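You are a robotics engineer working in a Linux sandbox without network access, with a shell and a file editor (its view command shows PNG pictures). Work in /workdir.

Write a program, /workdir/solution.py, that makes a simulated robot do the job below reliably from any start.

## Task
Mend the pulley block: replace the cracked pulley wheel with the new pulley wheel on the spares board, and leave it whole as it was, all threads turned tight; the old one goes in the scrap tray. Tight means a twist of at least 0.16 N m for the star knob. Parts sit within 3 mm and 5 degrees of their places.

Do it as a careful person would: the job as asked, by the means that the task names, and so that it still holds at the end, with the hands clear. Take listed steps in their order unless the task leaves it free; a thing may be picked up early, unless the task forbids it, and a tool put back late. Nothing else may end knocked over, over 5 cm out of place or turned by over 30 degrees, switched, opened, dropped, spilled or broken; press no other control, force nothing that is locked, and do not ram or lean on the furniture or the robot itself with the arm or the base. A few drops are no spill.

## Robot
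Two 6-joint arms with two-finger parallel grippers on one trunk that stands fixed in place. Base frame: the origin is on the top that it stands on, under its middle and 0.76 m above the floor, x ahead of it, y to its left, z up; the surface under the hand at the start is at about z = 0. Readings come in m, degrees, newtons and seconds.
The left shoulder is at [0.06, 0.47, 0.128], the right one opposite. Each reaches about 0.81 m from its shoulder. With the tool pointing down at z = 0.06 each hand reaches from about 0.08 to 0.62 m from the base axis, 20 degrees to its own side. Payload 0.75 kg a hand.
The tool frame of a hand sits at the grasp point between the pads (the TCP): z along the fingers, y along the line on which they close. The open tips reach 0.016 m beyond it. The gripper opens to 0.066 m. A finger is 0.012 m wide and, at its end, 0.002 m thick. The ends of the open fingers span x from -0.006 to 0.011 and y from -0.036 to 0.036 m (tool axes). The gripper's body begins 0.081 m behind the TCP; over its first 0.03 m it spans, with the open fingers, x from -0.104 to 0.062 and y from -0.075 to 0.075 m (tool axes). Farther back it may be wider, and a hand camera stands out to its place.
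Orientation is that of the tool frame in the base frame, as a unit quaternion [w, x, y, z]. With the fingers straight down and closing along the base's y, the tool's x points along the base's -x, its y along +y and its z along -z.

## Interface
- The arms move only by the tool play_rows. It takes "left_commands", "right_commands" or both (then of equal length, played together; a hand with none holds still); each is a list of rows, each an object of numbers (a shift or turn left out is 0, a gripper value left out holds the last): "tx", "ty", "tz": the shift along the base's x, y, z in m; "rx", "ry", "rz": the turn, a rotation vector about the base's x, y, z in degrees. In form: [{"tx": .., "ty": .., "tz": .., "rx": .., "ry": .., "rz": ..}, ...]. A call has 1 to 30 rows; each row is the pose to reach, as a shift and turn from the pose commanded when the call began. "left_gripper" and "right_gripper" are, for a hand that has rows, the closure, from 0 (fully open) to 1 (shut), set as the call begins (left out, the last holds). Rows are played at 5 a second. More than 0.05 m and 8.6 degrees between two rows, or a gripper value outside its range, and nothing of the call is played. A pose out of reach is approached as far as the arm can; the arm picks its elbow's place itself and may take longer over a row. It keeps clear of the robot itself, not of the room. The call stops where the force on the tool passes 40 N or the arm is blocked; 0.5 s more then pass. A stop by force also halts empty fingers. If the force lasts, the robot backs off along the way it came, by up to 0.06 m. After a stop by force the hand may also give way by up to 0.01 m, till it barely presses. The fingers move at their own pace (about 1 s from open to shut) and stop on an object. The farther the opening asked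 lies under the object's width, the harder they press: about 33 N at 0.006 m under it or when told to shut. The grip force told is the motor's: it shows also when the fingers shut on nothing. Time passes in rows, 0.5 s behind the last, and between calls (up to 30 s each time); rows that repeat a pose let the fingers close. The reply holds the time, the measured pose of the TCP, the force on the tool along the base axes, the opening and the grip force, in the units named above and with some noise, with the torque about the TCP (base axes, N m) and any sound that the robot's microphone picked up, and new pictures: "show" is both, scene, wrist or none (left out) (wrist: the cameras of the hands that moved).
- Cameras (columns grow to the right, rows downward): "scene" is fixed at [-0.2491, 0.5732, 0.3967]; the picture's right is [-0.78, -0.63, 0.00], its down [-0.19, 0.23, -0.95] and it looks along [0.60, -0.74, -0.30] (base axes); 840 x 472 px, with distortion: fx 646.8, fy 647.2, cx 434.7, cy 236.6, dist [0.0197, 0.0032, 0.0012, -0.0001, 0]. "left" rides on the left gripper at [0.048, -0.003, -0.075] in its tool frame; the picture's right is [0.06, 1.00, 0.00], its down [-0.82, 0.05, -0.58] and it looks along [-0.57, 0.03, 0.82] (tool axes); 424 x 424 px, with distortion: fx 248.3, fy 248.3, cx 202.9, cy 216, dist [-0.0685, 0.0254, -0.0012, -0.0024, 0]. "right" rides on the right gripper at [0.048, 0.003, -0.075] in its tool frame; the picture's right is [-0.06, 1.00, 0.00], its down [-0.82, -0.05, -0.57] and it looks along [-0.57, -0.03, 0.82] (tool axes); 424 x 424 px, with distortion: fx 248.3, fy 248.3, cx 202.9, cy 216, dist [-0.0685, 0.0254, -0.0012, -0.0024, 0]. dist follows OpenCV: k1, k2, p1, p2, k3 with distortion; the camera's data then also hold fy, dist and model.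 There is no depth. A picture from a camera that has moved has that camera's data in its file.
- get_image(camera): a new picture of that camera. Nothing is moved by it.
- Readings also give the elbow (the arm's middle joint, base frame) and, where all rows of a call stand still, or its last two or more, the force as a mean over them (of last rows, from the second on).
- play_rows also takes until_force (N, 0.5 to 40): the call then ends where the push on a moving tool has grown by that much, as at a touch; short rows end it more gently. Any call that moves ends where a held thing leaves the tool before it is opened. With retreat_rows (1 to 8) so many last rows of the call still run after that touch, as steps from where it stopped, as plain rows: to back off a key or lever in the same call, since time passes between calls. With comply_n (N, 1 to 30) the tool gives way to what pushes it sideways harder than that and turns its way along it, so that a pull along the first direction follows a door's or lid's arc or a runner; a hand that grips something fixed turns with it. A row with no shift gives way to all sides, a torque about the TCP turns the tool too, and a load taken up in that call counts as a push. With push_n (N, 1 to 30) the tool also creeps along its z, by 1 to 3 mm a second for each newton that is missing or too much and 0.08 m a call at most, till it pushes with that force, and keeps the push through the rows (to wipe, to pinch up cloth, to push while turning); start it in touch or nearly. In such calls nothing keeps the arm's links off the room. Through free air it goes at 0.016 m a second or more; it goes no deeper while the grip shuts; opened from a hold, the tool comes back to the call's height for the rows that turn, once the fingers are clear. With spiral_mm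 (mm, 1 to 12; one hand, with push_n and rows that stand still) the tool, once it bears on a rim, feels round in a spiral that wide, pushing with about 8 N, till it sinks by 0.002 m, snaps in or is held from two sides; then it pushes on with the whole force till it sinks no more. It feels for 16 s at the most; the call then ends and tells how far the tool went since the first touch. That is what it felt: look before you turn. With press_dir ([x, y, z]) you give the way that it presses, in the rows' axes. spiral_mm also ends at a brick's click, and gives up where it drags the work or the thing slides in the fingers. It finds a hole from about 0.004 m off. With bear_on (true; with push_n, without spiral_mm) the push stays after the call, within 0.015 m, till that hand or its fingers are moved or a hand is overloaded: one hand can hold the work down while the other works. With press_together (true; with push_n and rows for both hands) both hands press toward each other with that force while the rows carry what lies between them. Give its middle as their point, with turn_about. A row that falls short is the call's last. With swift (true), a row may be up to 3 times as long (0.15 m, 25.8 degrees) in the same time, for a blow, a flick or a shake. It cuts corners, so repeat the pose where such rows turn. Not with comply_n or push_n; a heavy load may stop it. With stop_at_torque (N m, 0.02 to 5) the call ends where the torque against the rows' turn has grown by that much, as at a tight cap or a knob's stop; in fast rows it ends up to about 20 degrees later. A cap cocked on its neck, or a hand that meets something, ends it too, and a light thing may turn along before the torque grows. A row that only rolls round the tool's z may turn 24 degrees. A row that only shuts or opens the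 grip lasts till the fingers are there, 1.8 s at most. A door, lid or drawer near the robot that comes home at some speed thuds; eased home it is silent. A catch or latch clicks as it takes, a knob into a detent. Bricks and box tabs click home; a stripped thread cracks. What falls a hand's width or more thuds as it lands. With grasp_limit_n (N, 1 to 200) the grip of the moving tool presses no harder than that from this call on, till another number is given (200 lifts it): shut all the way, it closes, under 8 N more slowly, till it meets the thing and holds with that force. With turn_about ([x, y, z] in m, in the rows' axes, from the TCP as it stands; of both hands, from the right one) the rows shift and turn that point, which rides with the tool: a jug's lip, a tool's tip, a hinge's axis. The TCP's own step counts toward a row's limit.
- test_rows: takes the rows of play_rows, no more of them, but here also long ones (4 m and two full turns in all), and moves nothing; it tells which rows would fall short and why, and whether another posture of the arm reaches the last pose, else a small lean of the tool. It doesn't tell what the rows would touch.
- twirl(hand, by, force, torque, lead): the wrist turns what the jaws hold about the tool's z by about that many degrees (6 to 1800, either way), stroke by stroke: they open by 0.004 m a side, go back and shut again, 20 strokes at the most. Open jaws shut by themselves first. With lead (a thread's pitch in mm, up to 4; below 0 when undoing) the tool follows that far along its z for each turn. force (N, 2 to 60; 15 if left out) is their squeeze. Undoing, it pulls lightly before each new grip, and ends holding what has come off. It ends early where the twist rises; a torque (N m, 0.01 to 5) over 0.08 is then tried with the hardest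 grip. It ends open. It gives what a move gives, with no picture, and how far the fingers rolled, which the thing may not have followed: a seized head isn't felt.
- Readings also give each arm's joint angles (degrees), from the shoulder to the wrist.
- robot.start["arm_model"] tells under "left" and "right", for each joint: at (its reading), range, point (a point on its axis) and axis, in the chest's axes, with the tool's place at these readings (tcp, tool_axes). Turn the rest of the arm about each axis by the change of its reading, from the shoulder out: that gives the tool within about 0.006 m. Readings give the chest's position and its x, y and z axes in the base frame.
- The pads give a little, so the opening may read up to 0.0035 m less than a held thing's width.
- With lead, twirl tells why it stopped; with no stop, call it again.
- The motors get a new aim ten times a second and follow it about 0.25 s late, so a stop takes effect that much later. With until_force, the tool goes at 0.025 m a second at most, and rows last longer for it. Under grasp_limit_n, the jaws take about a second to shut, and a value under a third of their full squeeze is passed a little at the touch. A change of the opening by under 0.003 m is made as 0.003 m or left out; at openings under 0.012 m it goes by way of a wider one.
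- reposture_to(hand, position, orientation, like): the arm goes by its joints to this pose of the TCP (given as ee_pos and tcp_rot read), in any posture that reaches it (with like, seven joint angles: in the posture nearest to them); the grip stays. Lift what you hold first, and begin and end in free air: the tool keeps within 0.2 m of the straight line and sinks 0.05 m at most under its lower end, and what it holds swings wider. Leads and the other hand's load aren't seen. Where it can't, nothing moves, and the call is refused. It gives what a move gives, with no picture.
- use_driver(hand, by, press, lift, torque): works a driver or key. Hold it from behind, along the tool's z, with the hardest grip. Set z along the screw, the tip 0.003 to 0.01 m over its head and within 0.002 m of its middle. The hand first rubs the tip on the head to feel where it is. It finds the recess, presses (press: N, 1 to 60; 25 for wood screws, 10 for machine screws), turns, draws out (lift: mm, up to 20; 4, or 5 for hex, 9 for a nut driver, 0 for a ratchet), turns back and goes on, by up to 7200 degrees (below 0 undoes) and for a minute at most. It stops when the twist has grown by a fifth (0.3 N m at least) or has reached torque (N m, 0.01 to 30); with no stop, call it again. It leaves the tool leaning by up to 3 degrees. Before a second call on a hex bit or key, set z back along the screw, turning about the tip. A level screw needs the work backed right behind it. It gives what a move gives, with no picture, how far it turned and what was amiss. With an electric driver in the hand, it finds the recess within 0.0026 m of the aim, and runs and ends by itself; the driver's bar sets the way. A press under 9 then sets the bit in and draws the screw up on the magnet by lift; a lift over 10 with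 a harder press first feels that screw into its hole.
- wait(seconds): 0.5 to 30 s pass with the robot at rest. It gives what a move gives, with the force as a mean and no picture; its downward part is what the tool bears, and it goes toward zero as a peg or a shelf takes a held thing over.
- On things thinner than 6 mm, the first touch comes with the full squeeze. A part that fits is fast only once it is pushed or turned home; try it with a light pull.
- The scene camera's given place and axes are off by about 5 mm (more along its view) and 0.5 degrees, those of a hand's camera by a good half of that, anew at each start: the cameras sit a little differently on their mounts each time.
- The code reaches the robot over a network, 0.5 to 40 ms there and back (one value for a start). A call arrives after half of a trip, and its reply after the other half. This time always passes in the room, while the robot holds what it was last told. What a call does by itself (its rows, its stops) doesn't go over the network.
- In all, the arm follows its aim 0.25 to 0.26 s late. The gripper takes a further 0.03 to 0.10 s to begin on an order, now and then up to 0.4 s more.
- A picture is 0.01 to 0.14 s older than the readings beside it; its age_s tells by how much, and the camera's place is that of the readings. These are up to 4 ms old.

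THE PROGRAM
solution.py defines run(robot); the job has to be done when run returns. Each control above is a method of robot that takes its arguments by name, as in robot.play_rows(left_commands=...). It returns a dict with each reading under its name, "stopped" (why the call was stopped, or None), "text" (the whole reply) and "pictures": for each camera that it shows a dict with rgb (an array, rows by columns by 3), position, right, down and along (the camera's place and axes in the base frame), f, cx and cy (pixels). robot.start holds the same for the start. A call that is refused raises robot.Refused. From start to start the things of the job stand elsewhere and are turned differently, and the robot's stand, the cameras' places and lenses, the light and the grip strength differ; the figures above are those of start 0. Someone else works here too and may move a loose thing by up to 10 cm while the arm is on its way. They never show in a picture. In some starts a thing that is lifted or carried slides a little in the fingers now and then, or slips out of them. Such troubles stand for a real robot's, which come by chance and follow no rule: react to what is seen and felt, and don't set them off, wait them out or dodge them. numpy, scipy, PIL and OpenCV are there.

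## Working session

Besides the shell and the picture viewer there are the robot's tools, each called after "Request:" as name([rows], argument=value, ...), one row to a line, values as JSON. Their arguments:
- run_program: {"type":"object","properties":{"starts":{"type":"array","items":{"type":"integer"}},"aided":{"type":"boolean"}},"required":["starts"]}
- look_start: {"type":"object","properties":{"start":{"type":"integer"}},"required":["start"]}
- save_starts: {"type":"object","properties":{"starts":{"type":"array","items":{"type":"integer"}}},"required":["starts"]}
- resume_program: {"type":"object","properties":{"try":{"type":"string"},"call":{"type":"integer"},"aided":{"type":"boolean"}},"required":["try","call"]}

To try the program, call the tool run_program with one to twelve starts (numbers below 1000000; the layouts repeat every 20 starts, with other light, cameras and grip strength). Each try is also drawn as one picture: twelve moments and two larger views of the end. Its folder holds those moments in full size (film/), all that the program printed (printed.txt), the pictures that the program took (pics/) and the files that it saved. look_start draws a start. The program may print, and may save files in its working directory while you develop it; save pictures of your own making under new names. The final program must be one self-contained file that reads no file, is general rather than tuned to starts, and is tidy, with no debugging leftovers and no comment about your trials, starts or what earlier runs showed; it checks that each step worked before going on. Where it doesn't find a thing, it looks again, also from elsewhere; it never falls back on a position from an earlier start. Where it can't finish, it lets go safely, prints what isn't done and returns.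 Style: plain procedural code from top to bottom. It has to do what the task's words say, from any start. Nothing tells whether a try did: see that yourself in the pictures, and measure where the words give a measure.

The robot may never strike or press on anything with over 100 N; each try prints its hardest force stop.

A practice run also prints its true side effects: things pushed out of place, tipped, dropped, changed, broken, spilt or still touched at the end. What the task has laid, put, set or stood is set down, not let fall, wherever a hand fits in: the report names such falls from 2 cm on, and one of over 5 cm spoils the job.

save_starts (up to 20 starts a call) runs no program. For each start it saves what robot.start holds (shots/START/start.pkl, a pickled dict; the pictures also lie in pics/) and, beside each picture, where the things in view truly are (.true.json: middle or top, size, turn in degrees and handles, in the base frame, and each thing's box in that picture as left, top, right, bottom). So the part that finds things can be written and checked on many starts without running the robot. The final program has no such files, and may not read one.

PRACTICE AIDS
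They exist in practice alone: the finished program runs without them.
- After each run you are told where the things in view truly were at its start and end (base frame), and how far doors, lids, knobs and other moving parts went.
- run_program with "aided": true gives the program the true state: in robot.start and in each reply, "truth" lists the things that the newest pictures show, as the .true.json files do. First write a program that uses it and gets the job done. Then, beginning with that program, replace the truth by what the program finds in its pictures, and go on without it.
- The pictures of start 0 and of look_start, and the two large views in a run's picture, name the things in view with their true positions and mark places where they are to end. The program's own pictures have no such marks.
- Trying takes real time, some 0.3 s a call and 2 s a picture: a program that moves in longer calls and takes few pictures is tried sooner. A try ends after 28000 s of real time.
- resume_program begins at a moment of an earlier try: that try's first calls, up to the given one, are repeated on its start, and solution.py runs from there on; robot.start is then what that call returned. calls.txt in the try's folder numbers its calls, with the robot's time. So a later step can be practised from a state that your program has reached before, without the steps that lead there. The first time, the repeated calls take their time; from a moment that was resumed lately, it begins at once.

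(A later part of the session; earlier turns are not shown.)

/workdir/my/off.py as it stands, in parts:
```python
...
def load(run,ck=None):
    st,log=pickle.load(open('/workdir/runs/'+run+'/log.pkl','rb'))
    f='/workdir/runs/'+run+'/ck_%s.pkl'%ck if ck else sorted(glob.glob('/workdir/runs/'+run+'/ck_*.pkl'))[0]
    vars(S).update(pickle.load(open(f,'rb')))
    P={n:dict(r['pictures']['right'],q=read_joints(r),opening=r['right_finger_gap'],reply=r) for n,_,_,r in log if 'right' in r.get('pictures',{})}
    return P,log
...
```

```bash
cd /workdir && cat my/e1.py my/e2.py my/e3.py my/e4.py; cat my/show.py my/off.py; cat my/a24.py
```

```text
def experiment(robot):
    start_up(robot);clear_left_arm();t=time.time()
    find_block();measure_friction();print('friction',S.friction)
    r,pics=survey_block()
    print(len(S.views),'cost',r.cost,'cal',S.cal,'block',S.block[:3,3]*1000,heading(S.block[:3,0]),S.finger_view is not None,time.time()-t)
    print((r.fun[18:-3].reshape(-1,6)**2).sum(1),r.fun[-3:])
    checkpoint('cal')
    T=lambda x,z,h=0:S.block@pose(pointing_down(h),[x,0,z])
    grip(0.05)
    print(settle(T(-.05,.112))*1000);st();look()
    move(T(-.05,.0905),step=.003);st();look()
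    checkpoint('knob')
    grip(0);st('grip');look()
    for i in range(5):
        note(robot.twirl(hand='right',by=-360,force=25,lead=-1.25));st('twirl');extra();look();print(truth('star knob'),truth('pulley bracket'))
def spin(degrees,rise=0.0,rate=20,**options):
    n=int(np.ceil(abs(degrees)/rate));q0=S.goal.copy()
    q1=joints_for(shifted(true_pose(q0),rise*UP),q0) if rise else q0.copy();q1[5]-=degrees
    return play([q0+(q1-q0)*k/n for k in list(range(1,n+1))+[n]],free=False,**options)
def experiment(robot):
    restore(robot,'006_start2/ck_knob.pkl')
    T=lambda x,z,h=0:S.block@pose(pointing_down(h),[x,0,z])
    st();print(S.q)
    z=.0905
    for i in range(9):
        spin(-120 if i==0 else -240,rate=23);st('back')
        settle(T(-.05,z,-120));st('settled')
        grip(0);st('grip')
        if i==0:
            for k in range(6):
                spin(3);st('loosen')
            spin(222,.001)
        else: spin(240,.001)
        st('turned');look();print(truth('star knob'),truth('pulley bracket'))
        z0=hand()[2,3];q=S.goal.copy()
        move(shifted(true_pose(S.goal),.006*UP),step=.002,free=False);st('pull')
        if hand()[2,3]-z0>.004: break
        play([q,q],free=False)
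        z+=.001
        grip(0.05)
    move(shifted(hand(),.02*UP),step=.004);st();look();print(truth('star knob'),truth('pulley bracket'))
    checkpoint('off')
T=lambda x,y,z,h=0:S.block@pose(pointing_down(h),[x,y,z])
def unscrew(x,verbose):
    z=.0905;grip(.05)
    move(T(x,0,.125,-120))
    plan=[240]*9+[300]
    for i,a in enumerate(plan):
        settle(T(x,0,z,-120),within=.8*MM);grip(0)
        if i==0: spin(30,rate=5,free=False);a-=30
        if i<9:
            spin(a,a/360*.00125+.0005,free=False)
            if verbose and i%3==0: st('turned')
            z+=240/360*.00125;grip(.05);spin(-240,rate=23)
        else:
            move(shifted(true_pose(S.goal),.003*UP),free=False)
            for k in range(7): spin(40,.0003,free=False);st('last') if verbose else 0
    move(shifted(true_pose(S.goal),.008*UP),step=.002,free=False);st('pull')
    if hand()[2,3]-z<.008: raise Exception('not off')
    move(T(x,0,.13,160),step=.005);st();look()
def put(x,y,z,h=0):
    move(T(x,y,.13,h));look();move(T(x,y,z+.012,h));move(T(x,y,z+.004,h),step=.002);move(T(x,y,z-.001,h),step=.001,free=False);st('put')
    grip(opening()+.016);move(T(x,y,z+.03,h),step=.006);look();move(T(x,y,.12,h));look()
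def take(x,y,z,w,lift,h=0):
    grip(min(.066,w+.018));move(T(x,y,.13,h));move(T(x,y,z+.02,h));look();settle(T(x,y,z,h));st('at');look();grip(0);st('grip');look()
    move(T(x,y,z+lift,h),step=.002,free=False);st('lift');look();doubt_lag(.3);move(T(x,y,.13,h));look()
def experiment(robot):
    start_up(robot);clear_left_arm()
    find_block();measure_friction()
    r,pics=survey_block();print('lag',S.lag)
    unscrew(-.05,True);put(-.1,-.11,.024)
    unscrew(.05,False);put(.1,-.11,.024)
    checkpoint('knobs')
    take(-.054,0,.0755,.023,.024);put(-.05,-.11,.0175)
    take(.046,0,.0755,.023,.024);put(.04,-.11,.0175)
    take(-.004,0,.063,.034,.032);put(0,-.19,.0175)
    checkpoint('plate')
    take(-.054,0,.0585,.019,.042);put(-.005,-.11,.0175)
    checkpoint('spacer')
    take(-.054,0,.038,.056,.062);put(-.05,.11,.0175)
    for h in (0,-90,-170):
        move(T(0,-.1 if h>-100 else 0,.16,h));look()
    checkpoint('bare')
    print('lag',S.lag)
T=lambda x,y,z,h=0:S.block@pose(pointing_down(h),[x,y,z])
def track(pic,spread):
    def mask_of(seen):
        bodies = [cylinder(0.029, 0.02, 0.042, x) for x in (STUD_X, -STUD_X)]+[cylinder(0.021, 0.06, 0.093, x) for x in (STUD_X, -STUD_X)] + [box(0.081, 0.018, 0.05, 0.058)]
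        return hidden(pic, [apply(seen, body) for body in bodies])
    f=fit_outline(pic,channel(pic,[1,0,0]),inv(camera_of(pic))@S.block,base_outline,mask_of,[spread,spread,.5,.2,.2,spread/2],(12,8,5,3,2) if spread>3 else (4,3,2),4)
    print('   track',f.good,round(f.share,2),f.six[:3]*1000,np.degrees(f.six[3:]))
    if f.share>.7:
        w=camera_of(pic)@f.seen;p=apply(w,[0,0,.05]);S.block=block_at(p[0],p[1],heading(w[:3,0]))
def sight():
    move(T(-.05,0,.16));track(look(),8)
def tr(name): print('   truth',name,truth(name))
def put(A,pad=.003,stud=False):
    A=A@pose(pointing_down(0),[-pad,0,.018])
    hi=A.copy();hi[2,3]=.125
    move(hi);look()
    if stud:
        hi[2,3]=.076+.018+.004;settle(hi);st('over');look()
        hi[2,3]=.076+.018-.005;move(hi,step=.0015,free=False);st('probe')
        if hand()[2,3]-hi[2,3]>.003: print('BLOCKED');look();raise Exception()
        move(shifted(A,-.002*UP),step=.002,free=False)
    else:
        move(shifted(A,.008*UP));move(shifted(A,-.002*UP),step=.002,free=False)
    st('put');look()
    grip(min(.066,opening()+.009));hi[2,3]=.125;move(shifted(A,.012*UP),step=.004,free=False);move(hi);grip(.066);look()
def take(A,w,pad=.003,margin=.014):
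    A=A@pose(pointing_down(0),[-pad,0,.018])
    hi=A.copy();hi[2,3]=.125
    grip(min(.066,w+margin));move(hi);look();move(shifted(A,.025*UP));look();settle(A);st('at');look();grip(0);st('grip');look()
    hi[2,3]=.105 if A[2,3]>.03 else .03;move(hi,step=.002,free=False);st('lift');look();doubt_lag(.3);hi[2,3]=.125;move(hi)
B=lambda x,y,z:S.block@pose(None,[x,y,z])
def experiment(robot):
    restore(robot,'008_start2/ck_knobs.pkl')
    sight();grip(.029)
    for x,y,z in ((0,-.11,0),(-.1,0,.014)):
        move(T(x,y,.125));settle(T(x,y,z+.021));st('pre')
        for d in (.018,.016,.014,.012,.009): move(T(x,y,z+d),step=.001,free=False);st('touch %.0f'%(1000*(z+d)))
        move(T(x,y,.125))
    P=dict(w1=B(-.05,-.11,0),w2=B(.04,-.11,0),pl=B(0,-.19,0),sp=B(-.005,-.11,0),wh=B(-.1,.11,0))
    sight();take(B(-.05,0,.058),.023,margin=.008);put(P['w1'])
    sight();take(B(.05,0,.058),.023,margin=.008);put(P['w2'])
    sight();take(B(0,0,.05),.034);put(P['pl'])
    sight();take(B(-.05,0,.041),.019);put(P['sp'])
    sight();take(B(-.05,0,.021),.056);put(P['wh'])
    for h in (0,-90,-170):
        move(T(0,-.1 if h>-100 else 0,.16,h));look()
    checkpoint('bare')
    sight();take(P['wh'],.056);put(B(-.05,0,.021),stud=True)
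    sight();take(P['sp'],.019);put(B(-.05,0,.041),stud=True)
    sight();take(P['pl'],.034);put(B(0,0,.05),stud=True)
    sight();take(P['w1'],.023);put(B(-.05,0,.058),stud=True)
    sight();take(P['w2'],.023);put(B(.05,0,.058),stud=True)
    sight();checkpoint('washers')
import sys,pickle,cv2,numpy as np
# show.py RUN cols crop(x0,y0,x1,y1|full) scale call...
st,log=pickle.load(open('runs/'+sys.argv[1]+'/log.pkl','rb'))
cols=int(sys.argv[2]);c=[0,0,424,424] if sys.argv[3]=='full' else list(map(int,sys.argv[3].split(',')));sc=float(sys.argv[4])
P={n:r['pictures']['right']['rgb'] for n,_,_,r in log if 'right' in r.get('pictures',{})}
ns=[]
for a in sys.argv[5:]:
    if '-' in a: lo,hi=map(int,a.split('-'));ns+=[n for n in P if lo<=n<=hi]
    else: ns.append(min(P,key=lambda n:abs(n-int(a))))
ims=[]
for n in ns:
    im=cv2.resize(P[n][c[1]:c[3],c[0]:c[2],::-1],None,fx=sc,fy=sc,interpolation=cv2.INTER_CUBIC if sc>1 else cv2.INTER_AREA).copy();cv2.putText(im,str(n),(4,16),0,.55,(0,255,255),1);ims.append(im)
while len(ims)%cols: ims.append(ims[0]*0)
cv2.imwrite('my/z.png',np.vstack([np.hstack(ims[i:i+cols]) for i in range(0,len(ims),cols)]))
import glob,pickle,sys
for f in sorted(glob.glob('/workdir/src/[a-y]_*.py')): exec(open(f).read())
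np.set_printoptions(precision=2,suppress=True,linewidth=200)
def load(run,ck=None):
    st,log=pickle.load(open('/workdir/runs/'+run+'/log.pkl','rb'))
    f='/workdir/runs/'+run+'/ck_%s.pkl'%ck if ck else sorted(glob.glob('/workdir/runs/'+run+'/ck_*.pkl'))[0]
    vars(S).update(pickle.load(open(f,'rb')))
    P={n:dict(r['pictures']['right'],q=read_joints(r),opening=r['right_finger_gap'],reply=r) for n,_,_,r in log if 'right' in r.get('pictures',{})}
    return P,log
def crop(pic,mid,half=60,sc=3,pts=(),pts2=(),text=''):
    x,y=int(mid[0])-half,int(mid[1])-half
    im=cv2.warpAffine(pic['rgb'][...,::-1].copy(),np.array([[sc,0,-x*sc],[0,sc,-y*sc]],float),(int(2*half*sc),int(2*half*sc)),flags=cv2.INTER_CUBIC)
    for P,c in ((pts,(0,255,0)),(pts2,(255,0,255))):
        for p in P: cv2.circle(im,(int(round((p[0]-x)*sc)),int(round((p[1]-y)*sc))),1,c,-1)
    cv2.putText(im,text,(3,14),0,.45,(0,255,255),1)
    return im
def sheet(ims,cols,name='/workdir/my/z.png'):
    ims=list(ims)
    while len(ims)%cols: ims.append(ims[0]*0)
    cv2.imwrite(name,np.vstack([np.hstack(ims[i:i+cols]) for i in range(0,len(ims),cols)]))
exec(open('/workdir/my/off.py').read())
import time
P8,_=load('008_start2');P,log=load('009_start2','washers');S.held=None;S.things=[];S.taken=[]
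S.cal,S.block=pickle.load(open('my/cal2.pkl','rb'))
pics=[P8[n] for n in range(9,30,2)];learn_bench_colour(pics);print(S.bench,cracked_side(pics))
w=new_thing(NEW_WHEEL,at=pose(None,[.299,-.332,0]));map_bench(pics+[P8[3]],w)
cv2.imwrite('my/z2.png',cv2.resize((S.room*2000).clip(0,255).astype('u1'),None,fx=3,fy=3))
S.things=[];print(track_block(P[188],8))
B=lambda x,y,z:S.block@pose(None,[x,y,z])
ims=[]
def test(kind,n,at,reach=.02,**k):
    t=new_thing(kind,at=at);S.things=[t];pic=P[n] if n in P else P8[n];t0=time.time();r=find(t,pic,at,reach,**k)
    if r is None: print(kind.name,n,'NONE %.2fs'%(time.time()-t0));r=at
    else:
        f=refine(kind,view_for(t,pic,r),r);g=gap(inv(at)@r,np.eye(4));px=project(pic,apply(inv(camera_of(pic))@r,kind.face[:,None]));c=np.median(tint_of(sample(smooth(pic),px)[:,0]),0)/tint_of(S.bench)
        print(kind.name,n,f.good,round(f.share,2),g[:3]*1000,np.degrees(g[3:]),'tint',c,'%.2fs'%(time.time()-t0))
    seen=inv(camera_of(pic))@r;px=project(pic,apply(seen,facing(kind.outline,inv(seen)[:3,3])));h=min(200,max(30,np.ptp(px,axis=0).max()*.6))
    ims.append(cv2.resize(crop(pic,px.mean(0),int(h),150/int(h),px,text=str(n)),(300,300)))
Hd=lambda n,z,x=-.003:true_pose(P[n]['q'])@pose(np.diag([-1.,1,-1]),[x,0,z])
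for n in (240,457): test(WASHER,n,B(-.05,-.111,0))
for n in (232,474): test(WASHER,n,Hd(n,.0173),.008)
for n in (216,218,482): test(WASHER,n,B(-.05,0,.058),.008)
for n in (323,395): test(SPACER,n,B(-.005,-.111,0))
for n in (315,410): test(SPACER,n,Hd(n,.0173),.008)
for n in (301,418): test(SPACER,n,B(-.05,0,.041),.008)
for n in (349,363): test(OLD_WHEEL,n,B(-.1,.11,0))
for n in (341,380): test(OLD_WHEEL,n,Hd(n,.0155),.008)
for n in (423,425): test(PLATE,n,B(0,-.19,0))
for n in (285,442): test(PLATE,n,Hd(n,.0155),.008)
test(KNOB,240,B(-.1,-.11,0),swing=30);test(KNOB,98,true_pose(P8[98]['q'])@pose(np.diag([-1.,1,-1]),[0,0,.0225]),.008,swing=30)
test(TRAY,17,upright([.205,.132,0],-101));test(TRAY,3,upright([.205,.032,0],0),.2,swing=180,step=.0064,least=.5)
test(NEW_WHEEL,3,upright([.26,-.2,.01],0),.2,swing=180,step=.0024,least=.5)
test(SPACER,351,B(0,-.05,0),.2,swing=180,step=.0024,least=.5);test(WASHER,351,B(0,-.05,0),.2,swing=180,step=.0024,least=.5);test(PLATE,351,B(0,-.1,0),.2,swing=180,step=.0032,least=.5);test(KNOB,351,B(0,-.1,0),.2,swing=180,step=.0024,least=.5)
sheet(ims,6)
```

View /workdir/start0/pics/000_scene.png

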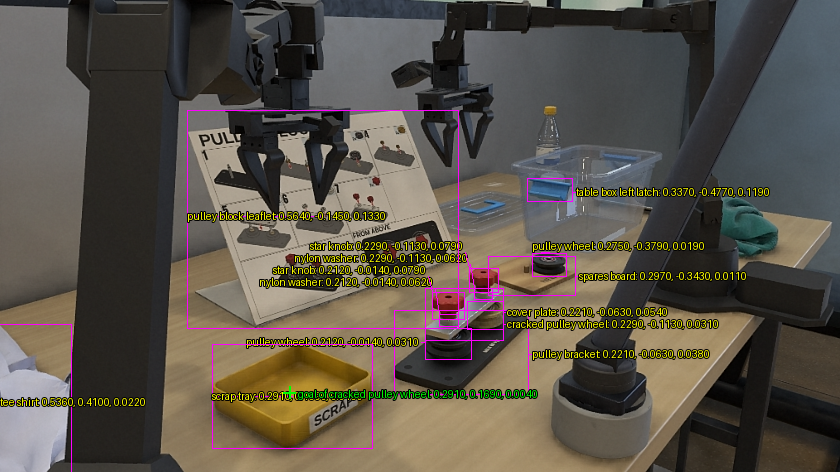

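```bash
cd /workdir && cut -c1-170 runs/007_start2/printed.txt | grep -v '^\[' | head -70; echo; cut -c1-170 runs/008_start2/printed.txt | head -50
```

```text
37  hand [-50.77   0.63  91.19] head -0 z [0.01 0.02] gap 49.9 0.0 F [-0.2, 2.2, 5.4] M [-0.24, 0.14, -0.04] 
38 back hand [-53.69   0.32  85.42] head -120 z [-2.99 -0.17] gap 49.9 0.0 F [-5.2, -10.0, -1.1] M [0.2, -0.14, 0.07] 
43 settled hand [-49.96   0.48  90.06] head -120 z [0.1  0.09] gap 49.9 0.1 F [1.4, 1.4, 5.3] M [-0.24, 0.15, -0.04] 
44 grip hand [-50.15   0.47  89.55] head -120 z [-0.01  0.11] gap 34.7 32.5 F [-0.4, 0.1, 7.1] M [0.08, -0.01, 0.03] 
45 loosen hand [-50.15   0.47  89.55] head -118 z [-0.02  0.08] gap 34.7 32.8 F [-0.9, -1.2, 5.2] M [0.38, -0.14, -0.36] 
46 loosen hand [-50.14   0.46  89.54] head -115 z [-0.    0.14] gap 34.7 33.7 F [-1.2, -0.6, 5.5] M [0.34, -0.12, -0.36] 
47 loosen hand [-50.24   0.46  89.54] head -111 z [-0.01  0.09] gap 34.7 32.7 F [-0.9, -0.2, 5.3] M [0.33, -0.1, -0.29] 
48 loosen hand [-50.23   0.45  89.64] head -108 z [-0.    0.16] gap 34.7 33.0 F [-0.4, -1.0, 5.2] M [0.32, -0.07, -0.26] 
49 loosen hand [-50.23   0.46  89.63] head -105 z [-0.01  0.12] gap 34.7 33.2 F [-0.2, -1.7, 2.6] M [0.38, -0.11, -0.25] 
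50 loosen hand [-50.22   0.44  89.53] head -102 z [0.   0.29] gap 34.7 32.8 F [-1.2, -0.1, 3.8] M [0.23, -0.14, -0.18] 
51 turned hand [-50.35  -0.17  91.24] head 120 z [-2.76 -0.11] gap 34.7 33.1 F [1.7, 1.6, -6.1] M [-0.07, -0.05, -0.1] 
53 pull hand [-51.35   2.33  91.49] head 121 z [-3.19  0.11] gap 34.7 32.6 F [-1.6, -1.9, -22.9] M [0.23, -0.05, -0.04] 
56 back hand [-51.08   0.42  82.04] head -120 z [-1.58  0.44] gap 49.6 0.0 F [4.0, 8.8, -1.2] M [0.0, 0.01, 0.01] 
58 settled hand [-50.46   0.07  92.27] head -120 z [-0.04  0.01] gap 49.6 0.0 F [2.1, 3.0, 4.8] M [-0.24, 0.14, -0.02] 
59 grip hand [-51.33   2.04  91.41] head -120 z [-0.41  0.44] gap 34.7 32.8 F [-1.9, -3.9, 10.9] M [-0.14, 0.18, -0.03] 
60 turned hand [-51.65   1.82  92.91] head 121 z [-3.12 -0.11] gap 34.7 33.2 F [-2.5, -5.2, -4.5] M [-0.13, -0.29, 0.02] 
62 pull hand [-51.18   2.06  95.91] head 121 z [-3.3   0.07] gap 34.7 32.5 F [-3.3, -8.4, -22.4] M [-0.02, -0.06, 0.03] 
65 back hand [-50.69   0.44  83.05] head -120 z [-1.55  0.55] gap 49.6 0.0 F [2.8, 6.3, -1.0] M [0.08, 0.02, -0.02] 
67 settled hand [-50.16   0.17  92.39] head -120 z [0.21 0.07] gap 49.6 0.0 F [2.4, 2.3, 5.7] M [-0.2, 0.13, -0.04] 
68 grip hand [-51.39   1.02  92.06] head -120 z [0.01 0.23] gap 34.7 32.7 F [-0.2, -0.7, 9.3] M [0.04, 0.04, -0.02] 
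69 turned hand [-51.16   1.93  93.83] head 121 z [-2.94  0.08] gap 34.8 33.1 F [-1.6, -1.6, -6.8] M [0.03, -0.18, -0.1] 
71 pull hand [-52.08   2.2   95.29] head 121 z [-3.37  0.28] gap 34.7 32.7 F [-2.1, -5.7, -22.3] M [0.02, 0.04, 0.01] 
74 back hand [-51.4    0.52  84.06] head -120 z [-1.58  0.45] gap 49.8 0.0 F [3.3, 7.8, 0.6] M [-0.13, 0.08, 0.04] 
76 settled hand [-50.07   0.21  93.67] head -120 z [-0.15  0.03] gap 49.8 0.1 F [0.6, 1.9, 5.3] M [-0.24, 0.17, -0.01] 
77 grip hand [-51.21   1.35  93.23] head -120 z [-0.44  0.32] gap 34.7 32.7 F [-2.0, -3.0, 7.1] M [0.06, 0.12, -0.03] 
78 turned hand [-52.04   1.3   94.43] head 120 z [-2.98 -0.15] gap 34.7 32.9 F [-2.7, -6.7, -6.6] M [0.14, -0.04, -0.08] 
80 pull hand [-52.06   1.7   95.51] head 121 z [-3.19  0.11] gap 34.7 33.1 F [-3.2, -7.1, -22.3] M [-0.01, -0.06, 0.02] 
83 back hand [-50.49   0.06  85.49] head -120 z [-1.35  0.4 ] gap 49.6 0.0 F [3.7, 8.0, 0.2] M [-0.17, 0.12, -0.01] 
84 settled hand [-49.87  -0.    93.99] head -120 z [0.1  0.09] gap 49.6 0.0 F [0.8, 1.0, 5.1] M [-0.23, 0.15, -0.01] 
85 grip hand [-51.5    1.06  93.11] head -120 z [-0.59  0.13] gap 34.7 32.9 F [-1.3, 0.8, 12.5] M [-0.16, 0.22, -0.09] 
86 turned hand [-52.01   0.59  94.93] head 120 z [-3.01 -0.06] gap 34.7 32.9 F [-1.2, -5.7, -7.4] M [0.1, 0.06, -0.09] 
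88 pull hand [-51.46   1.03  98.12] head 121 z [-3.33  0.19] gap 34.7 32.6 F [-2.1, -8.7, -21.5] M [-0.03, -0.04, -0.02] 
91 back hand [-51.39   0.13  85.35] head -120 z [-1.71  0.36] gap 49.6 0.0 F [2.7, 8.3, -1.3] M [0.09, -0.04, 0.0] 
92 settled hand [-49.79   0.24  95.5 ] head -120 z [ 0.05 -0.13] gap 49.6 0.1 F [1.3, 2.2, 5.3] M [-0.22, 0.13, 0.0] 
93 grip hand [-51.49   0.68  94.32] head -120 z [-0.64 -0.1 ] gap 34.7 32.3 F [-1.0, -3.0, 5.6] M [0.24, -0.07, 0.01] 
94 turned hand [-51.85   1.1   96.23] head 120 z [-3.05  0.05] gap 34.7 32.9 F [-1.6, -6.3, -6.9] M [-0.05, -0.19, -0.07] 
96 pull hand [-52.28   1.6   97.6 ] head 121 z [-3.48  0.26] gap 34.7 32.7 F [-2.3, -7.0, -22.6] M [-0.02, -0.04, 0.01] 
99 back hand [-50.88  -0.36  86.38] head -120 z [-1.58  0.45] gap 49.6 0.0 F [4.6, 9.3, 0.3] M [-0.12, 0.1, 0.03] 
101 settled hand [-49.78  -0.39  96.9 ] head -120 z [-0.01  0.11] gap 49.6 0.0 F [0.4, 2.3, 5.2] M [-0.24, 0.16, 0.01] 
102 grip hand [-51.4    0.36  96.03] head -120 z [-0.59  0.12] gap 34.7 32.7 F [0.5, -1.2, 11.4] M [-0.18, 0.3, -0.07] 
103 turned hand [-51.75   0.91  97.56] head 120 z [-2.9  -0.02] gap 34.7 33.3 F [-2.1, -6.1, -6.8] M [0.06, -0.14, -0.05] 
105 pull hand [-52.38   1.39  99.03] head 121 z [-3.22  0.22] gap 34.7 32.9 F [-3.2, -6.4, -22.4] M [0.04, -0.04, -0.03] 
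108 back hand [-52.01   0.5   85.55] head -120 z [-1.69  0.47] gap 49.6 0.1 F [4.8, 11.1, 0.2] M [-0.2, 0.15, -0.04] 
110 settled hand [-50.29  -0.28  97.61] head -120 z [ 0.03 -0.24] gap 49.6 0.0 F [1.2, 1.0, 5.2] M [-0.19, 0.16, -0.01] 
111 grip hand [-51.03   1.2   96.56] head -120 z [-0.37  0.08] gap 34.7 33.0 F [-1.9, -1.4, 7.0] M [0.1, 0.03, -0.02] 
112 turned hand [-51.89  -0.71  98.06] head 120 z [-2.98 -0.16] gap 34.7 32.8 F [1.9, 0.0, -1.2] M [-0.31, 0.04, -0.07] 
114 pull hand [-51.07   0.88 100.25] head 120 z [-3.23 -0.13] gap 34.7 32.7 F [-2.5, -8.3, -23.4] M [0.04, -0.12, -0.01] 
117 back hand [-50.    -0.21  87.8 ] head -120 z [-1.46  0.42] gap 49.6 0.0 F [4.3, 10.1, 0.3] M [-0.2, 0.14, 0.0] 
119 settled hand [-49.6   -0.17  98.72] head -120 z [0.02 0.22] gap 49.6 0.1 F [0.9, 0.3, 4.1] M [-0.22, 0.14, 0.04] 
120 grip hand [-51.23   0.78  97.45] head -120 z [-0.46  0.21] gap 34.9 32.9 F [-1.8, -4.3, 8.6] M [0.12, 0.12, -0.04] 
121 turned hand [-51.51   1.96  99.23] head 121 z [-3.3   0.08] gap 34.7 33.5 F [-3.4, -5.3, -5.5] M [0.07, -0.2, -0.05] 
123 pull hand [-51.14   2.18 101.22] head 121 z [-3.48  0.26] gap 34.7 33.2 F [-3.5, -8.9, -22.2] M [0.04, -0.11, -0.01] 
126  hand [-49.07   1.35 118.25] head 121 z [-5.34 -0.21] gap 49.6 0.1 F [-3.9, -12.4, -2.7] M [0.27, -0.03, 0.0] 
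checkpoint off call 127

lag [-0.15 -1.26 -0.41  0.09 -0.   -0.04  0.15  0.95  0.56  0.18  0.22  0.3  -0.38 -0.79 -5.01  0.73  0.68  0.05]
37 turned hand [-49.79   0.19  91.17] head 120 z [-0.04 -0.15] gap 34.7 32.7 F [-0.7, -3.8, -12.2] M [0.18, -0.15, -0.03] 
55 turned hand [-50.06  -3.37  93.31] head 120 z [ 0.25 -0.3 ] gap 34.3 33.5 F [2.3, -1.2, -11.8] M [0.05, -0.19, -0.09] 
70 turned hand [-51.47   1.43  95.04] head 120 z [-0.5   0.19] gap 34.7 32.9 F [-0.3, -2.9, -7.7] M [0.1, -0.03, -0.13] 
86 last hand [-50.58   0.18 101.09] head -80 z [ 0.04 -0.03] gap 34.7 32.8 F [0.6, 1.5, -5.8] M [-0.24, 0.01, 0.03] 
87 last hand [-49.7   -0.04 102.1 ] head -40 z [ 0.16 -0.17] gap 34.7 33.0 F [-0.3, -2.8, -6.8] M [0.27, -0.06, -0.04] 
88 last hand [-49.     0.27 102.42] head 0 z [ 0.33 -0.27] gap 34.7 33.2 F [2.5, 4.3, -2.9] M [-0.2, 0.13, -0.05] 
89 last hand [-48.85   0.36 103.35] head 40 z [ 0.48 -0.35] gap 34.7 33.3 F [1.4, 4.5, -4.8] M [0.08, -0.01, -0.03] 
90 last hand [-48.65   0.71 103.66] head 80 z [ 0.4  -0.15] gap 34.7 33.2 F [-0.1, 0.6, -5.8] M [0.09, -0.05, -0.03] 
91 last hand [-49.04   0.5  104.69] head 120 z [ 0.47 -0.22] gap 34.7 33.3 F [0.9, 5.6, -3.9] M [0.0, 0.01, -0.05] 
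92 last hand [-49.4    0.84 104.98] head 153 z [ 0.38 -0.11] gap 34.7 32.2 F [1.6, 5.1, -3.0] M [-0.12, 0.05, -0.01] 
93 pull hand [-50.26   1.13 110.09] head 153 z [0.16 0.01] gap 34.7 32.9 F [0.9, 0.2, -7.3] M [0.24, -0.04, -0.02] 
94  hand [-51.06   1.4  129.38] head 153 z [0.17 0.02] gap 34.7 33.1 F [0.4, 0.2, -8.1] M [0.26, -0.07, -0.03] 
101 put hand [-100.58 -110.29   22.94] head -1 z [0.1  0.14] gap 34.7 33.3 F [0.3, 1.4, 4.5] M [-0.22, 0.19, -0.03] 
173 pull hand [ 48.16   1.96 108.45] head 157 z [-0.63 -0.19] gap 37.4 33.7 F [0.7, -0.3, -7.7] M [0.22, -0.08, -0.04] 
174  hand [ 48.89   1.36 127.12] head 157 z [-0.46 -0.21] gap 37.4 33.0 F [0.1, -0.8, -7.1] M [0.26, -0.08, -0.01] 
181 put hand [  99.75 -110.51   22.94] head -1 z [0.02 0.15] gap 37.4 33.2 F [0.6, 1.3, 2.2] M [-0.19, 0.17, -0.1] 
checkpoint knobs call 186
195 at hand [-53.87   0.25  76.02] head -0 z [-0.02  0.01] gap 41.4 0.1 F [0.8, 1.9, 5.1] M [-0.23, 0.19, -0.02] 
197 grip hand [-54.     1.35  75.1 ] head -0 z [-0.19  0.17] gap 33.4 32.4 F [-1.3, -2.4, 5.9] M [0.09, 0.03, -0.04] 
199 lift hand [-52.22   1.57  98.19] head 0 z [ 0.4  -0.03] gap 33.4 33.1 F [0.4, 6.1, -10.9] M [0.32, -0.2, -0.01] 
Traceback (most recent call last):
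  File "solution.py", line 661, in run
    try: experiment(robot)
         ~~~~~~~~~~^^^^^^^
  File "solution.py", line 694, in experiment
    take(-.054,0,.0755,.023,.024);put(-.05,-.11,.0175)
                                  ~~~^^^^^^^^^^^^^^^^^
  File "solution.py", line 682, in put
    move(T(x,y,.13,h));look();move(T(x,y,z+.012,h));move(T(x,y,z+.004,h),step=.002);move(T(x,y,z-.001,h),step=.001,free=False);st('put')
                              ~~~~^^^^^^^^^^^^^^^^^
  File "solution.py", line 398, in move
    return play(path[1:] + [path[-1]], free, **options)
  File "solution.py", line 355, in play
    note(S.robot.play_rows(right_commands=[row_of(gap(chain(a)[0], first)) for a in batch], **options))
         ~~~~~~~~~~~~~~~~~^^^^^^^^^^^^^^^^^^^^^^^^^^^^^^^^^^^^^^^^^^^^^^^^^^^^^^^^^^^^^^^^^^^^^^^^^^^^
  File "solution.py", line 644, in g
    r=f(**k);s.n+=1;s.log.append((s.n,name,k,r));return r
Refused: row 1 steps farther than a row can; nothing moved
```

```bash
cd /workdir && python3 -c "
import json
d=json.load(open([f for f in __import__('glob').glob('shots/2/pics/*scene*.true.json')][0]))
t=d['things'] if isinstance(d,dict) else d
for x in t: print({k:v for k,v in x.items() if k!='box'})
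print([k for k in d] if isinstance(d,dict) else '')
"; python3 - <<'E'
import pickle
st,log=pickle.load(open('/workdir/runs/009_start2/log.pkl','rb'))
print(log[-1][3].keys()); print(log[-1][3]['text'][:1500])
E
```

```text
{'name': 'pulley bracket', 'centre': [0.19, -0.08, 0.038], 'size': [0.23, 0.09, 0.076], 'yaw': -93.0, 'tilt': 0, 'foot_top_z': [0.0, 0.076]}
{'name': 'pulley wheel', 'centre': [0.193, -0.03, 0.031], 'size': [0.056, 0.056, 0.02], 'yaw': -93.0, 'tilt': 0, 'foot_top_z': [0.021, 0.041]}
{'name': 'nylon washer', 'centre': [0.193, -0.03, 0.062], 'size': [0.023, 0.023, 0.008], 'yaw': -93.0, 'tilt': 0, 'foot_top_z': [0.058, 0.066]}
{'name': 'brass spacer', 'centre': [0.188, -0.13, 0.046], 'size': [0.019, 0.019, 0.009], 'yaw': -93.0, 'tilt': 0, 'foot_top_z': [0.041, 0.05]}
{'name': 'pulley wheel', 'centre': [0.299, -0.332, 0.018], 'size': [0.056, 0.056, 0.02], 'yaw': 107.0, 'tilt': 18, 'foot_top_z': [0.0, 0.037]}
{'name': 'nylon washer', 'centre': [0.188, -0.13, 0.062], 'size': [0.023, 0.023, 0.008], 'yaw': -93.0, 'tilt': 0, 'foot_top_z': [0.058, 0.066]}
{'name': 'cover plate', 'centre': [0.19, -0.08, 0.054], 'size': [0.16, 0.034, 0.008], 'yaw': -93.0, 'tilt': 0, 'foot_top_z': [0.05, 0.058]}
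{'name': 'star knob', 'centre': [0.193, -0.03, 0.079], 'size': [0.039, 0.036, 0.025], 'yaw': -93.0, 'tilt': 0, 'foot_top_z': [0.067, 0.092]}
{'name': 'star knob', 'centre': [0.188, -0.13, 0.079], 'size': [0.039, 0.036, 0.025], 'yaw': -93.0, 'tilt': 0, 'foot_top_z': [0.067, 0.092]}
{'name': 'cracked pulley wheel', 'centre': [0.188, -0.13, 0.031], 'size': [0.056, 0.056, 0.02], 'yaw': -93.0, 'tilt': 0, 'foot_top_z': [0.021, 0.041]}
{'name': 'scrap', 'top': [0.2, 0.132, 0.004], 'size': [0.124, 0.124], 'yaw': -101.0}
{'name': 'pulley block leaflet', 'centre': [0.506, -0.012, 0.133], 'size': [0.42, 0.193, 0.265], 'yaw': -110.0, 'tilt': 0, 'foot_top_z': [0.0, 0.265]}
{'name': 'scrap tray', 'centre': [0.2, 0.132, 0.016], 'size': [0.13, 0.13, 0.032], 'yaw': -101.0, 'tilt': 0, 'foot_top_z': [0.0, 0.032]}
{'name': 'spares board', 'centre': [0.319, -0.392, 0.011], 'size': [0.12, 0.12, 0.022], 'yaw': -75.0, 'tilt': 0, 'foot_top_z': [0.0, 0.022]}
['time_s', 'things']
dict_keys(['stopped', 'text', 'time_s', 'left_ee_pos', 'left_tcp_rot', 'left_ft_force', 'left_mean force', 'left_moment', 'left_finger_gap', 'left_finger_force', 'left_joint angles', 'left_elbow', 'right_ee_pos', 'right_tcp_rot', 'right_ft_force', 'right_mean force', 'right_moment', 'right_finger_gap', 'right_finger_force', 'right_joint angles', 'right_elbow', "right joints allow a turn about the tool's z of", 'chest position', 'chest axes', 'truth', 'pictures'])
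time_s: 911.6
left_ee_pos: [0.2977, 0.422, 0.2891]
left_tcp_rot: [-0.004, 0.001, 1.0, -0.004]
left_ft_force: [-0.9, 0.5, 0.7]
left_mean force: [-0.07, 0.12, -0.44]
left_moment: [0.01, 0.01, -0.01]
left_finger_gap: 0.066
left_finger_force: 0.1
left_joint angles: [11.0, -20.8, 0.0, 99.4, 0.6, 101.7, 10.9]
left_elbow: [0.01, 0.48, 0.43]
right_ee_pos: [0.1897, -0.1364, 0.1578]
right_tcp_rot: [0.006, 0.717, -0.697, 0.007]
right_ft_force: [3.5, 11.8, 1.5]
right_mean force: [3.75, 12.15, 0.8]
right_moment: [0.24, -0.04, -0.07]
right_finger_gap: 0.066
right_finger_force: 0.2
right_joint angles: [69.1, 1.8, 0.0, 101.4, -0.5, 77.8, -22.5]
right_elbow: [0.085, -0.4051, 0.4259]
right joints allow a turn about the tool's z of: [190.0, -150.0]
chest position: [0.0001, -0.0, 0.128]
chest axes: [[1.0, 0.0, 0.0], [0.0, 1.0, 0.0], [0.0, 0.0, 1.0]]
```

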